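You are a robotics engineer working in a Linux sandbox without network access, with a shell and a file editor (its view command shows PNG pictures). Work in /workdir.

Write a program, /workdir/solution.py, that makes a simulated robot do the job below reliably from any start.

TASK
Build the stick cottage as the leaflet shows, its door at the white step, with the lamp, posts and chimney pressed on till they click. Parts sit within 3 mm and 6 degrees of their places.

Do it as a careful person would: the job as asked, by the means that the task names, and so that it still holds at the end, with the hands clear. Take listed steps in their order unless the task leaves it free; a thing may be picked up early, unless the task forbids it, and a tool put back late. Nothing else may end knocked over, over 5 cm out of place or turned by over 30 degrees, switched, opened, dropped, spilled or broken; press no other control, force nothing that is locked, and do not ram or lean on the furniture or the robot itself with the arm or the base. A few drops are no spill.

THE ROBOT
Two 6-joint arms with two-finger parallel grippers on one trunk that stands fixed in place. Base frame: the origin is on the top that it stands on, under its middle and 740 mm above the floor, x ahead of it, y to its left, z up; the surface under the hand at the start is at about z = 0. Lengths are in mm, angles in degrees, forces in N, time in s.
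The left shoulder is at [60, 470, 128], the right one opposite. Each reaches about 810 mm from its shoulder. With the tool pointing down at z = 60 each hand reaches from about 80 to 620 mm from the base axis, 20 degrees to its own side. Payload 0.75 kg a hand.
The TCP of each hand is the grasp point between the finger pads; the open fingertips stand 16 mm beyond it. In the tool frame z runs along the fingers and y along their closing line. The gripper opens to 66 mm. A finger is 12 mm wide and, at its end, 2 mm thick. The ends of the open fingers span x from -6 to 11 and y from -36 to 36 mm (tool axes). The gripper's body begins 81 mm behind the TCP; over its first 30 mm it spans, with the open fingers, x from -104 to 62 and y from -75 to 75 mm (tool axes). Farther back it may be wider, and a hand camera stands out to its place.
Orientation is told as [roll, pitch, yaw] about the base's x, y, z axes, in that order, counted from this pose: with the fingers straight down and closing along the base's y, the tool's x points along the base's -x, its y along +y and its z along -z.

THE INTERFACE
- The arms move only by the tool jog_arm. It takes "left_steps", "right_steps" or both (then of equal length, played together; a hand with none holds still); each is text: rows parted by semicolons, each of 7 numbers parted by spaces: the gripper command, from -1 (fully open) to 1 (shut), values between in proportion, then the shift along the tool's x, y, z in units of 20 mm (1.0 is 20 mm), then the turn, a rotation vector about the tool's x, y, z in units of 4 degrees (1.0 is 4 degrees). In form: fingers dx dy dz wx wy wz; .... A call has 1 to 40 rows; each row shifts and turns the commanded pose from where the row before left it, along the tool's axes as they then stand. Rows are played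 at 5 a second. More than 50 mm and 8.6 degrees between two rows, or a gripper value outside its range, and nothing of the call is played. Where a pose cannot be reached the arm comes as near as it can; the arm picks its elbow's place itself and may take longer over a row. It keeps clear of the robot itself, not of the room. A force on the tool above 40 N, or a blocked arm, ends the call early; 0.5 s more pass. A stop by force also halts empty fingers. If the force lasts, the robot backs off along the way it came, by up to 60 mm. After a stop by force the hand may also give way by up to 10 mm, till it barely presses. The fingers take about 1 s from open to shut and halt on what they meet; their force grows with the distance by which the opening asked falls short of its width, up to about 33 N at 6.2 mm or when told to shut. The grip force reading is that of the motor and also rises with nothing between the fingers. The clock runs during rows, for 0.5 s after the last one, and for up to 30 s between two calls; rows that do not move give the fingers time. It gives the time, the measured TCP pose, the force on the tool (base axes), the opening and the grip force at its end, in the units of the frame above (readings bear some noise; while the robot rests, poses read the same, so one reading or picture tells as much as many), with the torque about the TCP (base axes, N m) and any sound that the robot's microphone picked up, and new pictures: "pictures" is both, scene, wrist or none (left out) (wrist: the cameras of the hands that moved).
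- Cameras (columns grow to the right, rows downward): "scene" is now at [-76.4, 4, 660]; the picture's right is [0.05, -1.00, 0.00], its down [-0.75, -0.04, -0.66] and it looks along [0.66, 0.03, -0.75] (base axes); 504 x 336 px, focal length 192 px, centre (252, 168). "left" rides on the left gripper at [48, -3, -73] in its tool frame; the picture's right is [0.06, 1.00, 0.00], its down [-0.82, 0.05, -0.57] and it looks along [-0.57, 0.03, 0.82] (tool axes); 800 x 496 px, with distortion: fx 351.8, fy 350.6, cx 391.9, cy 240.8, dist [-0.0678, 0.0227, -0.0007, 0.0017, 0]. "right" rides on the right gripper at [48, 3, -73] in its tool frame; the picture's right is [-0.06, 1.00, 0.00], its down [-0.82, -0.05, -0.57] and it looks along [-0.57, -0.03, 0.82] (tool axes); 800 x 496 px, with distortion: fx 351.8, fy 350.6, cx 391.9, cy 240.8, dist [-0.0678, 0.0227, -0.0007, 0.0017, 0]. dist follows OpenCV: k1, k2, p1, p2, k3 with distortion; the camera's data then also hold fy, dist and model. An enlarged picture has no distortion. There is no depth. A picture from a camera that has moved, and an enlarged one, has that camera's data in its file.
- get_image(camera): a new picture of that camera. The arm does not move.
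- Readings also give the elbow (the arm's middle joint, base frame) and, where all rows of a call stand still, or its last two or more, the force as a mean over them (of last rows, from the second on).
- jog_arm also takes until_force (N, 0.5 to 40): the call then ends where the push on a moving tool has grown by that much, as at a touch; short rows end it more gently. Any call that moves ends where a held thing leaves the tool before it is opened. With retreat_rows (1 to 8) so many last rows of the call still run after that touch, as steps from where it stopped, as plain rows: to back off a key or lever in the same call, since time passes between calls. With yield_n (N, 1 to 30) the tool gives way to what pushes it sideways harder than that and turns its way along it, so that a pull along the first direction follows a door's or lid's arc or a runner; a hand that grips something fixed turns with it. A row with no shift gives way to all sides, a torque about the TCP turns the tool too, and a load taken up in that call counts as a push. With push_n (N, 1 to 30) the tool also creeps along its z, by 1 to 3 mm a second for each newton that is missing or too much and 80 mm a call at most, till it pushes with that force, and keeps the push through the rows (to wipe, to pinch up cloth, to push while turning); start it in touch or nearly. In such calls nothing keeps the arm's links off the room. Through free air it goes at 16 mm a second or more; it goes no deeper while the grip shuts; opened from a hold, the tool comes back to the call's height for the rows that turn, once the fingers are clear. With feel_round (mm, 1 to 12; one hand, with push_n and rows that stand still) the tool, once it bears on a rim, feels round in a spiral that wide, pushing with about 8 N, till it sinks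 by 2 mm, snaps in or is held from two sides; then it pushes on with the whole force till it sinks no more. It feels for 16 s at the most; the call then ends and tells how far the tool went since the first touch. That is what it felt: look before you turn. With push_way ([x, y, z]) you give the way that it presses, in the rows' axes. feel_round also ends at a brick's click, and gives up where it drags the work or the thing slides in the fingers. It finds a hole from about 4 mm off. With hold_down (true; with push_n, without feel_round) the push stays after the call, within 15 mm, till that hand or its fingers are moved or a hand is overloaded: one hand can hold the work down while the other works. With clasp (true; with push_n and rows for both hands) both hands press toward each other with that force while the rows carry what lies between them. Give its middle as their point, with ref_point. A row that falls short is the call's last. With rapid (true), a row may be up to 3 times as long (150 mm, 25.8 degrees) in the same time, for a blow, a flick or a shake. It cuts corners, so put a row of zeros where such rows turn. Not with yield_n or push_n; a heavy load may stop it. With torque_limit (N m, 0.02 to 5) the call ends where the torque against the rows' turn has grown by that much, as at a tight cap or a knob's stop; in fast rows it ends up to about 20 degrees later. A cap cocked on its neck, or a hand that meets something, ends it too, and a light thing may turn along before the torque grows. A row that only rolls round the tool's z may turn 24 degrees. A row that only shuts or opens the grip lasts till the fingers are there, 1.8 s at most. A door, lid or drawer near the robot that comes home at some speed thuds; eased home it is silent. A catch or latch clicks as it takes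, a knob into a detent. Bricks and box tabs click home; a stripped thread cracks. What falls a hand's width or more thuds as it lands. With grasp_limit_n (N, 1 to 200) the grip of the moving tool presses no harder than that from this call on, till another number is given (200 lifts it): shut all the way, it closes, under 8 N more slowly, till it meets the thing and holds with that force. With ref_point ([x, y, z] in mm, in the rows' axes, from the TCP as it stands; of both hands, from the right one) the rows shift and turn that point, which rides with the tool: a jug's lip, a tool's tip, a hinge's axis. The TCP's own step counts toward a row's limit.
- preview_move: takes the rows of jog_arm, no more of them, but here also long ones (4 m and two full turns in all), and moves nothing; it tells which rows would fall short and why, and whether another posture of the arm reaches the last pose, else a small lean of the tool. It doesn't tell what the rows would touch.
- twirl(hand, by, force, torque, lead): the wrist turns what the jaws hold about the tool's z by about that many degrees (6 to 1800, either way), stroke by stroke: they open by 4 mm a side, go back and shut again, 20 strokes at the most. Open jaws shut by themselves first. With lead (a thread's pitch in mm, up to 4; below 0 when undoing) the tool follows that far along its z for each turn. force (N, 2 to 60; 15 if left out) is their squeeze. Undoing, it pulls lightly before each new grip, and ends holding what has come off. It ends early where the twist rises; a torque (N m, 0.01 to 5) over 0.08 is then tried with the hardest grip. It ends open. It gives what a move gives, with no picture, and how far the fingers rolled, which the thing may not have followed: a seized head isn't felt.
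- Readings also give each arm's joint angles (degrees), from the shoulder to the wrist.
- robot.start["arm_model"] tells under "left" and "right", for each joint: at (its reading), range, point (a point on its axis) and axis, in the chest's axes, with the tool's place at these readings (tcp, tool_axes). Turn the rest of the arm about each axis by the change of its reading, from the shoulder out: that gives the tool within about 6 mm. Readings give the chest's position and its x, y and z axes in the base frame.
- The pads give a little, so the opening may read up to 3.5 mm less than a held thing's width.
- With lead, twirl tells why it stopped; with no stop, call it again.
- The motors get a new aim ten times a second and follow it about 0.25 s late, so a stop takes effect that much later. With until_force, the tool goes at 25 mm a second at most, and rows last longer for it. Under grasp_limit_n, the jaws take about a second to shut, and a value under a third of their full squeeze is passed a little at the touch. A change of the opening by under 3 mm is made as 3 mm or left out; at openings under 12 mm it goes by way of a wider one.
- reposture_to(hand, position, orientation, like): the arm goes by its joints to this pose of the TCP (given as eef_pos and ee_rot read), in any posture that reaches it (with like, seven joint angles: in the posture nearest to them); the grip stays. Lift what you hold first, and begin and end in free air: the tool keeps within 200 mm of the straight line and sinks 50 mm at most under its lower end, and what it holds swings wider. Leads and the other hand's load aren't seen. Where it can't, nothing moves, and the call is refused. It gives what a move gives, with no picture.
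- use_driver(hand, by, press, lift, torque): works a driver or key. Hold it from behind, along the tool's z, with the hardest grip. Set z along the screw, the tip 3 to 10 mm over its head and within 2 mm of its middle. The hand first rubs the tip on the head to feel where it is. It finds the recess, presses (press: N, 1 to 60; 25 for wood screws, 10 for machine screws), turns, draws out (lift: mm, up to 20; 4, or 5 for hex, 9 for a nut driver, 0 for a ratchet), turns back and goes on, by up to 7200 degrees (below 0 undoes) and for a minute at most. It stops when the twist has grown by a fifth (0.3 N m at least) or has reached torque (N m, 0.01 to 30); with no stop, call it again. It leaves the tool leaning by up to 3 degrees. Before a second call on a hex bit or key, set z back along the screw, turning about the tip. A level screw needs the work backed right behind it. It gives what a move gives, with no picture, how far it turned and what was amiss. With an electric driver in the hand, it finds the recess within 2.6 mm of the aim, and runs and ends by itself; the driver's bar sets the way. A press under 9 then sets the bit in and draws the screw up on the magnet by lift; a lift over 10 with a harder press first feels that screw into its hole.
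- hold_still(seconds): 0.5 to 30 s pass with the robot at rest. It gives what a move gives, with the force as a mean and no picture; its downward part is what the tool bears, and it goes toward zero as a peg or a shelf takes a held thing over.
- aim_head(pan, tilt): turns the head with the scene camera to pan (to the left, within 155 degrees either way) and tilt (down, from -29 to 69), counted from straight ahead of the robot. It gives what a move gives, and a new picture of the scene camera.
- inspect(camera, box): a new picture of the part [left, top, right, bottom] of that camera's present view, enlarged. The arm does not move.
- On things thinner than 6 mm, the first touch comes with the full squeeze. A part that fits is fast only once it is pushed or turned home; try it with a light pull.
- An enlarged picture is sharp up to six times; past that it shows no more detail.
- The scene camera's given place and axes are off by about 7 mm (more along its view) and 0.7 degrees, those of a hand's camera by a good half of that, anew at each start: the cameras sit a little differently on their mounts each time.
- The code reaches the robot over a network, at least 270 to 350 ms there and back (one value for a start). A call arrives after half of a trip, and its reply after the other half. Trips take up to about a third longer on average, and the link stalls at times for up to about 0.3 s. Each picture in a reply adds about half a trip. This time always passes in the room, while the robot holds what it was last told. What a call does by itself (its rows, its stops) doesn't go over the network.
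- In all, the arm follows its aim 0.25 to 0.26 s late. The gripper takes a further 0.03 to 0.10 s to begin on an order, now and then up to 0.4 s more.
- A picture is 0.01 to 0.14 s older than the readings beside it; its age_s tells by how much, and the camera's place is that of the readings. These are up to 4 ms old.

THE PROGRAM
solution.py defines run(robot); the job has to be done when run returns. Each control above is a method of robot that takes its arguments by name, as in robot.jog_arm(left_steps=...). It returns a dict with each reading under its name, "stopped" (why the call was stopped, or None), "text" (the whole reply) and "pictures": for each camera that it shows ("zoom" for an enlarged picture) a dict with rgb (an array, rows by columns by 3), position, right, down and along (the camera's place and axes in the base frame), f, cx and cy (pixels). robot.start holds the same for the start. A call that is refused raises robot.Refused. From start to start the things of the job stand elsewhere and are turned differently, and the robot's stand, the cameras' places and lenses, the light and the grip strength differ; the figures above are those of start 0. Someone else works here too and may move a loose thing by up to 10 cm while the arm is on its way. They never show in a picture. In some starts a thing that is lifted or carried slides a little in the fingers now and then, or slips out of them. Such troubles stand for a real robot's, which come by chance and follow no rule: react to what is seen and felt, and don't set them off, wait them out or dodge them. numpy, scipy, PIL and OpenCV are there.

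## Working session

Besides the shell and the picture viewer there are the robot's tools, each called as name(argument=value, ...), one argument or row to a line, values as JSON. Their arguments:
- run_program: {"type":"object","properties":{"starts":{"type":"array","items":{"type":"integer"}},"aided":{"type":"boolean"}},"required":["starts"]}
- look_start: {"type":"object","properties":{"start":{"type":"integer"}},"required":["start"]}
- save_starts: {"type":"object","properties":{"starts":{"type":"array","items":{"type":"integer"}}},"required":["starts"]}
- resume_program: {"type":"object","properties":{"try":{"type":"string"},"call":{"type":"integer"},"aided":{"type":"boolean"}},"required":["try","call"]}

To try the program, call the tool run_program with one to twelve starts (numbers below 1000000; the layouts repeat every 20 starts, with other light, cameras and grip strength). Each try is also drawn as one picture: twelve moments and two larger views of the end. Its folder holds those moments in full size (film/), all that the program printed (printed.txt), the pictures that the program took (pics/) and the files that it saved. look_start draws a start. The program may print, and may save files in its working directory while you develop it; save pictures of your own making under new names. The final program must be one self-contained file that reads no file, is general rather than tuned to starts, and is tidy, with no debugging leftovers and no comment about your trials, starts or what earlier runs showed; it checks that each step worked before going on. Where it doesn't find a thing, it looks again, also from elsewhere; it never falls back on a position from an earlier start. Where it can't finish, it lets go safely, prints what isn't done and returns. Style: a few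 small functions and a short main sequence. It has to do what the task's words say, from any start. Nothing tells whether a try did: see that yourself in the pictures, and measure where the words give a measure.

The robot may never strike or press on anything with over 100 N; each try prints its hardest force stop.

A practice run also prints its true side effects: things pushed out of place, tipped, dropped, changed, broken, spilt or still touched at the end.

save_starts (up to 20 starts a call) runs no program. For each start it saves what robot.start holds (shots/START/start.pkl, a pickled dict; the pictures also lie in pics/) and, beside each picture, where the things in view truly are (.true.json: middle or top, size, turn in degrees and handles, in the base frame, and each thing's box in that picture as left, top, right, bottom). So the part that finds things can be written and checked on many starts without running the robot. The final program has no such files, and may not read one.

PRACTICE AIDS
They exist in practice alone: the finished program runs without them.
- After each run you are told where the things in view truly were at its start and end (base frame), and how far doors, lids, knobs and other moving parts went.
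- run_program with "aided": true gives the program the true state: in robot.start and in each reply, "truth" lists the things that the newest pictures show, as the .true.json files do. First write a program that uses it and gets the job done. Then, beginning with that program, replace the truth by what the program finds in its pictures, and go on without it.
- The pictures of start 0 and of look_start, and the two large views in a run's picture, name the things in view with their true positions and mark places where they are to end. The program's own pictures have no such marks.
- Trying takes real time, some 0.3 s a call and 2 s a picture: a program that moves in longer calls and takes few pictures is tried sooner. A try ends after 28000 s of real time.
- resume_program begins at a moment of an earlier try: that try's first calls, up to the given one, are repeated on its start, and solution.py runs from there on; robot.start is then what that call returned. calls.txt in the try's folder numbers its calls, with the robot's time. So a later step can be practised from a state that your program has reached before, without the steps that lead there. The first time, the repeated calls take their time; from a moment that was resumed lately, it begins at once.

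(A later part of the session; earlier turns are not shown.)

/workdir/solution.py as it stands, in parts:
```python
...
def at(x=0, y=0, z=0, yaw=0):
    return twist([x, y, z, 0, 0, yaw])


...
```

run_program(
  starts=[6015,6003],
)

```text
start 6015: the program ran to its end; ended at 1194 s after 611 calls; force stops 0; side effects: none; picture: runs/071_start6015/film.png
truly, at the start (base frame, mm): cottage plot middle [214.0, -20.0, 29.0], turned -90.0 degrees; plain wall middle [276.0, 285.0, 54.0], turned 0.0 degrees; window wall middle [159.0, 225.0, 54.0], turned 0.0 degrees; window wall middle [276.0, -335.0, 54.0], turned 0.0 degrees; door wall middle [159.0, -335.0, 54.0], turned 0.0 degrees; cottage roof middle [259.0, -215.0, 50.0], turned -90.0 degrees; battery puck lamp middle [124.0, -170.0, 32.0], turned -90.0 degrees; grooved post middle [169.0, 105.0, 59.0], turned -90.0 degrees; grooved post middle [259.0, 105.0, 59.0], turned -90.0 degrees; grooved post middle [169.0, 160.0, 59.0], turned -90.0 degrees; grooved post middle [259.0, 160.0, 59.0], turned -90.0 degrees; chimney stack middle [124.0, -255.0, 34.0], turned -90.0 degrees; stick cottage leaflet middle [490.0, -65.0, 133.0], turned -92.0 degrees; blue craft board middle [214.0, -20.0, 16.0], turned -90.0 degrees
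truly, at the end (base frame, mm): cottage plot middle [213.0, -16.0, 29.0], turned -90.0 degrees; plain wall middle [258.0, -15.0, 68.0], turned -90.0 degrees; window wall middle [213.0, 29.0, 68.0], turned 0.0 degrees; window wall middle [213.0, -60.0, 68.0], turned 0.0 degrees; door wall middle [168.0, -16.0, 68.0], turned 90.0 degrees; cottage roof middle [213.0, -16.0, 125.0], turned -90.0 degrees; battery puck lamp middle [213.0, -16.0, 46.0], turned -77.0 degrees; grooved post middle [168.0, -61.0, 63.0], turned -89.0 degrees; grooved post middle [258.0, -60.0, 63.0], turned -90.0 degrees; grooved post middle [168.0, 29.0, 63.0], turned -89.0 degrees; grooved post middle [258.0, 30.0, 63.0], turned -89.0 degrees; chimney stack middle [213.0, -47.0, 160.0], turned -91.0 degrees; blue craft board middle [214.0, -20.0, 16.0], turned -90.0 degrees; stick cottage leaflet middle [490.0, -65.0, 133.0], turned -92.0 degrees
===== refasten True t 937.3
===== roof lean 0  t 937.3
  seen [ 0.03 -0.03 -0.11 -0.03 -0.1  -0.06] 0.84 0.0
  seen [-0.05  0.26 -0.02  0.11  0.01  0.15] 0.88 0.0
  at grasp [-0.4   0.85  0.61 -0.02  0.23 -0.15]
  held [ 0.07 -0.48  0.51  0.26  0.03 -0.09] w 5.0
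     plot plot [-1.43  4.3   0.58] 1 0.76
  ON back right post 15 [ 0.49 -1.24  0.77 -0.3   0.05  0.28]
  PRESSED 15 [ 0.59 -1.34  0.87 -0.3   0.05  0.28]
     plot plot [-1.28  4.44  0.69] 1 0.73
  ON front right post 15 [-1.28  0.31  2.06 -0.19 -0.31 -0.32]
  PRESSED 15 [-2.13 -0.18  1.31 -0.11  0.09 -0.64]
     plot plot [-1.41  4.2   0.45] 1 0.81
  ON back left post 15 [ 0.09 -0.11  0.77 -0.1   0.02  0.04]
  PRESSED 15 [ 0.09 -0.12  0.78 -0.1   0.02 -0.06]
     plot plot [-1.09  4.18  0.5 ] 1 0.74
  ON front left post 15 [-0.12  0.32  0.75  0.13  0.13 -0.2 ]
  PRESSED 15 [ 0.44 -0.5   0.84  0.34 -0.06 -0.25]
     plot plot [-1.37  4.19  0.53] 1 0.76
  ON back right post 15 [ 1.04 -0.38  0.65 -0.33  0.14  0.21]
  PRESSED 24 [ 1.   -0.09  0.98 -0.03  0.22  0.13]
     plot plot [-1.35  4.36  0.59] 1 0.74
  ON front right post 15 [ 0.11 -0.8   1.28 -0.01 -0.22 -0.45]
  PRESSED 24 [ 0.76 -2.46  0.76 -0.2  -0.32 -0.41]
     plot plot [-1.26  4.2   0.4 ] 1 0.8
  ON back left post 15 [-0.67 -0.51  0.9  -0.37  0.08  0.22]
  PRESSED 24 [-0.8  -1.2   0.92 -0.3   0.15 -0.19]
     plot plot [-1.11  4.15  0.42] 1 0.75
  ON front left post 15 [-0.6  -0.76  0.66 -0.06 -0.09 -0.48]
  PRESSED 24 [-1.34 -1.35  0.9   0.03  0.3  -0.5 ]
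     plot plot [-1.38  3.9   0.05] 1 0.75
     held change [ 0.04 -0.64  0.87 -0.22 -0.01 -0.02] 0.78 5
   by sight   [  2.43  -0.15 -10.58   0.79  -1.06  -0.48]
   by reading [-0.35 -0.21  2.43  0.06  0.08  0.24]
     plot plot [-1.19  3.98  0.16] 1 0.73
     held change [ 0.06 -0.26 -0.27 -0.1  -0.08  0.  ] 0.78 5
   by sight   [-0.22  0.19  2.69  0.16  0.15  0.36]
   by reading [-0.6  -0.06  0.78 -0.13  0.46  0.25]
     plot plot [-1.25  3.96  0.11] 1 0.73
     held change [-0.03  0.24 -0.28  0.08  0.05  0.07] 0.8 5
   by sight   [-0.61 -0.37  1.11 -0.21  0.42  0.12]
  in [ 0.08  0.06  2.51  0.12 -0.41 -0.12]
     plot plot [-1.12  4.05  0.25] 1 0.73
     held change [ 0.11  0.    0.09  0.04 -0.02 -0.  ] 0.78 1
  in by sight [ 0.05  0.01  2.58  0.16 -0.42 -0.26]
  down [ 0.05  0.01  2.58  0.16 -0.42 -0.26]
     plot plot [-1.09  4.11  0.28] 1 0.77
  FINAL roof [-0.08 -0.35  0.29  0.14 -0.09 -0.15] 0.8
Only 5 of the 6 parts that were pressed on are heard to hold.
CLICKS 5 t 1192.9

start 6003: the program ran to its end; ended at 1218 s after 588 calls; force stops 0; side effects: none; picture: runs/071_start6003/film.png
truly, at the start (base frame, mm): cottage plot middle [364.0, -70.0, 29.0], turned -90.0 degrees; plain wall middle [426.0, 235.0, 54.0], turned 0.0 degrees; window wall middle [309.0, 175.0, 54.0], turned 0.0 degrees; window wall middle [426.0, -385.0, 54.0], turned 0.0 degrees; door wall middle [309.0, -385.0, 54.0], turned 0.0 degrees; cottage roof middle [409.0, -265.0, 50.0], turned -90.0 degrees; battery puck lamp middle [274.0, -220.0, 32.0], turned -90.0 degrees; grooved post middle [319.0, 55.0, 59.0], turned -90.0 degrees; grooved post middle [409.0, 55.0, 59.0], turned -90.0 degrees; grooved post middle [319.0, 110.0, 59.0], turned -90.0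 degrees; grooved post middle [409.0, 110.0, 59.0], turned -90.0 degrees; chimney stack middle [274.0, -305.0, 34.0], turned -90.0 degrees; blue craft board middle [364.0, -70.0, 16.0], turned -90.0 degrees; stick cottage leaflet middle [643.0, -96.0, 133.0], turned -88.0 degrees
truly, at the end (base frame, mm): cottage plot middle [363.0, -70.0, 29.0], turned -89.0 degrees; plain wall middle [408.0, -70.0, 68.0], turned -89.0 degrees; window wall middle [362.0, -26.0, 68.0], turned 1.0 degrees; window wall middle [364.0, -115.0, 68.0], turned 1.0 degrees; door wall middle [318.0, -70.0, 68.0], turned 91.0 degrees; cottage roof middle [362.0, -71.0, 125.0], turned -89.0 degrees; battery puck lamp middle [363.0, -70.0, 46.0], turned -89.0 degrees; grooved post middle [319.0, -116.0, 63.0], turned -88.0 degrees; grooved post middle [409.0, -115.0, 63.0], turned -90.0 degrees; grooved post middle [317.0, -26.0, 63.0], turned -88.0 degrees; grooved post middle [407.0, -25.0, 63.0], turned -88.0 degrees; chimney stack middle [363.0, -102.0, 160.0], turned -88.0 degrees; blue craft board middle [364.0, -70.0, 16.0], turned -90.0 degrees; stick cottage leaflet middle [643.0, -96.0, 133.0], turned -88.0 degrees
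37] 0.87
     plot plot [-0.9  -1.11  0.78] 1 0.81
     plot roof [-0.82 -1.68  0.39] 1 0.77
  ROOF END [ 0.07 -0.57 -0.39] plot [-0.9  -1.11  0.78] leans [0.01 0.01]
===== refasten True t 931.5
===== roof lean 0  t 931.5
  seen [-0.04  0.4   0.19  0.3   0.08 -0.15] 0.93 0.0
  seen [ 0.09 -0.19 -0.21  0.16 -0.01 -0.04] 0.89 0.0
  at grasp [ 0.01 -0.27 -2.64 -0.34 -0.04 -0.06]
  held [-0.24 -0.15 -2.64 -0.1   0.21 -0.05] w 5.1
     plot plot [-0.69 -0.9   0.95] 1 0.79
  ON back right post 45 [ 0.08 -0.52  3.49 -0.3   0.18 -0.22]
  PRESSED 15 [ 0.58 -1.02  1.72 -0.45  0.02 -0.22]
     plot plot [-0.85 -0.72  1.  ] 1 0.76
  ON front right post 30 [-0.47  0.38  2.   -0.06  0.15 -0.15]
  PRESSED 15 [-0.85  1.04  3.16  0.21  0.29 -0.08]
     plot plot [-1.   -0.83  0.79] 1 0.8
  ON back left post 30 [ 0.05 -1.42  1.4  -0.34 -0.51 -0.41]
  PRESSED 15 [ 0.23 -1.64  1.62 -0.39 -0.43 -0.46]
     plot plot [-0.82 -0.8   0.88] 1 0.81
  ON front left post 15 [ 0.59  0.93  1.27  0.06 -0.17 -0.3 ]
  PRESSED 15 [ 1.61  1.11  0.97  0.41  0.02 -0.23]
     plot plot [-0.98 -0.69  0.87] 1 0.76
  ON back right post 45 [ 1.06  0.77  3.56  0.37 -0.22 -0.03]
  PRESSED 24 [ 1.63 -0.71  3.23  0.67 -0.4  -0.27]
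     plot plot [-0.94 -0.45  0.95] 1 0.76
  ON front right post 30 [ 0.48 -0.87  1.03 -0.19 -0.22 -0.11]
  PRESSED 24 [ 0.66 -1.16  1.11 -0.5  -0.09 -0.35]
     plot plot [-1.   -0.55  0.85] 1 0.8
  ON back left post 30 [-0.27  0.19  1.26  0.18  0.26 -0.37]
  PRESSED 24 [ 0.7  -0.44  3.81  0.47  0.12 -0.46]
     plot plot [-0.95 -0.39  0.94] 1 0.8
  ON front left post 15 [ 0.44 -1.25  3.29  0.11  0.21  0.11]
  PRESSED 24 [ 1.97 -4.3   5.52 -0.11  0.2   0.16]
     plot plot [-1.06 -0.4   0.92] 1 0.73
     held change [ 0.31  0.63  0.41  0.21 -0.6   0.12] 0.75 5
   by sight   [ 0.18 -2.23 -7.52 -0.02 -0.04 -0.4 ]
   by reading [ 0.62  0.42  1.85 -0.12 -0.35  0.24]
     plot plot [-1.24 -0.47  0.85] 1 0.74
     held change [-0.07 -0.03 -0.29 -0.04  0.05 -0.09] 0.81 5
   by sight   [ 0.5   0.43  2.19 -0.06 -0.38  0.28]
  in [ 0.03 -0.45  4.51 -0.04  0.28 -0.29]
  STIRRED [-0.32  0.16  2.69 -0.03  0.07  0.1 ]
     plot plot [-1.37 -0.38  0.92] 1 0.78
     held change [-0.04  0.02  0.11  0.03  0.05  0.07] 0.81 1
  in by sight [-0.27  0.08  2.82 -0.    0.12  0.1 ]
  down [-0.27  0.08  2.82 -0.    0.12  0.1 ]
     plot plot [-0.85 -0.48  0.87] 1 0.87
  FINAL roof [-0.57  0.08  0.5   0.28 -0.08  0.18] 0.8
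Only 5 of the 6 parts that were pressed on are heard to hold.
CLICKS 5 t 1217.8
```

```bash
cd /workdir; for d in runs/071_start6015 runs/071_start6003; do echo "## $d"; sed -n '1,/refasten True/p' $d/printed.txt | grep -a "=====\|PULLED\|LEFT AT\|!!\|  ON \|PRESSED\|AGAIN\|Setback" | cut -c1-120 | tr -s ' ' | tr '\n' '|'; echo; done; ./lg 071_start6015 | grep -a -A1 "^chimney" | cut -c1-900; ./ch runs/071_start6003 | cut -c1-400 | head -6
```

```text
## runs/071_start6015
===== lamp lean 0 t 19.6| !! 76.2 None ['heard: snap'] w 38.0|===== back right post lean 5 t 89.6| !! 159.9 None ['heard: snap'] w 15.2|===== front right post lean 0 t 164.0| !! 228.7 None ['heard: snap'] w 15.2|===== back left post lean 0 t 232.8| LEFT AT [-0.36 1.6 2.35 0.88 0.15 0.32]|===== front left post lean 0 t 305.4| !! 382.4 None ['heard: snap'] w 15.2|===== plain wall lean 0 t 386.6|===== left window wall lean 0 t 442.2|===== right window wall lean 0 t 509.2|===== door wall lean 0 t 574.0|===== refasten False t 648.4| ON front left post 15 [ 0.28 -1.82 0.78 0.06 0.1 -0.02]| PRESSED 15 [ 0.55 -3.01 0.96 0.06 -0.09 -0.16]| ON front right post 15 [-0.1 -0.01 0.73 -0.4 -0.05 0.01]| PRESSED 15 [-0.24 -0.58 0.93 -0.61 0.05 -0.22]| ON back right post 15 [ 0.29 -0. 0.93 -0.08 -0.06 0.18]| PRESSED 15 [-0.12 -1.38 1.05 -0.29 0.27 0.17]| ON back left post 15 [-0.78 -0.48 1.87 0.06 -0.22 -0.03]| !! 736.9 None ['heard: snap'] w 0.0| PRESSED 15 [-0.97 0.22 0.81 0.4 -0.01 -0.14]|===== roof lean 0 t 747.7|===== chimney lean 0 t 839.9| !! 933.1 None ['heard: snap'] w 16.6|===== refasten True t 937.3|
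## runs/071_start6003
===== lamp lean 0 t 20.2| !! 92.2 None ['heard: snap'] w 38.6|===== back right post lean 45 t 105.5| LEFT AT [ 0.16 -0.26 2.49 0.51 0.59 -0.72]|===== front right post lean 30 t 173.3| !! 221.9 None ['heard: snap'] w 15.0|===== back left post lean 20 t 226.0| !! 312.4 None ['heard: snap'] w 15.0|===== front left post lean 5 t 316.6| !! 373.5 None ['heard: snap'] w 15.0|===== plain wall lean 40 t 377.7| !! 414.4 None ['heard: pop'] w 2.9| !! 418.5 None ['heard: snap'] w 2.9|===== left window wall lean 30 t 459.6|===== right window wall lean 0 t 551.4|===== door wall lean 0 t 628.9|===== refasten False t 703.5| ON front right post 30 [ 0.33 -1.11 3.26 -0.07 -0.26 -0.07]| PRESSED 15 [ 2.45 -2.93 2.81 0.26 -0.48 -0.11]| ON front left post 15 [ 0.13 -1.4 0.75 -0.18 -0.09 0.09]| PRESSED 15 [ 0.91 -2.87 0.86 -0.44 -0.23 0.1 ]| ON back right post 45 [ 3.68 -0.31 2.18 -0.28 -0.76 -0.06]| !! 785.1 None ['heard: snap'] w 0.0| PRESSED 15 [ 3.96 -1.73 2.49 -0.25 -0.82 -0.2 ]|===== roof lean 0 t 795.8|===== chimney lean 0 t 866.3| !! 927.4 None ['heard: snap'] w 16.8|===== refasten True t 931.5|
chimney lean 0 t 839.9: seen 0.8 0.0 seen 0.9 0.0 <3/3> in [0.1 0.2 4.8] p5 | ROOF OFF [-1.1 -1.1 -0.1] chimney [-1.2 -1.3 1.6 -0.4 0.8 0.4] | nudge [-1.2 -1.3 0.4] | nudge [-0.9 -1.1 0.2] | nudge [1.0 -0.5 -0.1] | nudge [0.1 0.3 0.1 ] | ROOF NOW [0.1 0.1 0.5] chimney [0.0 0.3 2.9 0.1 0.5 0.1] plot [-1.1 4.7 0.3] p15 | ROOF OFF [-0.6 1.1 0.2] chimney [-0.9 1.1 1.4 0.1 0.8 0.1] | nudge [-0.9 1.1 0.1] | nudge [-0.2 1.1 0.1] | nudge [-0.3 0.2 0.1] | ROOF NOW [-0.4 0.5 0.1] chimney [-0.3 0.2 2.1 0.0 0.7 0.1] plot [-1.1 4.7 0.3] p18 | ROOF OFF [-0.2 -1.1 0.3] chimney [-0.1 -1.3 1.4 -0.5 0.7 0.2] | nudge [-0.1 -1.3 0.2] | nudge [0.5 0.6 0.1] | ROOF NOW [0.2 0.3 0.5] chimney [0.5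 0.5 2.5 0.0 0.5 0.0] plot [-1.1 4.7 0.3 ] !snap p21 FINAL [-0.1 -0.1 0.2 -0.1 0.2 -0.8] 0.83 | ROOF END [0.5 0.9 0.8 ] plot [-1.1 4.6 0.2] leans [-0.0 0.0]
refasten True t 937.3:
## runs/071_start6003 1 pops
===== chimney lean 0 t 866.3| down [-0.44 -0.23 4.19 -0.04 0.06 -0.08]| press 5 [-0.29 0.01 1.9 0.06 -0.04 -0.09]
 ROOF OFF [-0.15 -0.86 -0.42] chimney [-0.52 -0.75 1.84 0.06 -0.04 -0.46]| nudge [-0.52 -0.75 -0.46]| nudge [-0.64 -0.89 -0.26]| nudge [0.34 0.08 -0.17]
 ROOF NOW [0.14 -0.53 -0.4 ] chimney [0.22 0.02 1.7 0.37 -0.43 -0.22] plot [-0.9 -1.11 0.81]| !! 927.4 None ['heard: snap'] w 16.8| press 15 [0.08 -0.43 0.49 0.27 -0.33 -0.12]| FINAL chimney [-0.07 -0.02 0.5 -0.06 0.08 0.37] 0.87
 ROOF END [0.07 -0.57 -0.39] plot [-0.9 -1.11 0.78] leans [0.01 0.01]|===== refasten True t 931.5|===== roof lean 0 t 931.5| down [-0.27 0.08 2.82 -0. 0.12 0.1 ]| FINAL roof [-0.57 0.08 0.5 0.28 -0.08 0.18] 0.8|Only 5 of the 6 parts that were pressed on are heard to hold.|CLICKS 5 t 1217.8|
```

```bash
cd /workdir && cat > dev/xlift.py <<'E'


# ---- test: always take the chimney with the higher grasp
_plan = plan
def plan(site, hand, part):
    grasp, place = _plan(site, hand, part)
    return (at(z=6) @ grasp if part.name == 'chimney' else grasp), place
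E
./mk xlift.py && python3 -m py_compile solution.py
```

```text
(no output)
```

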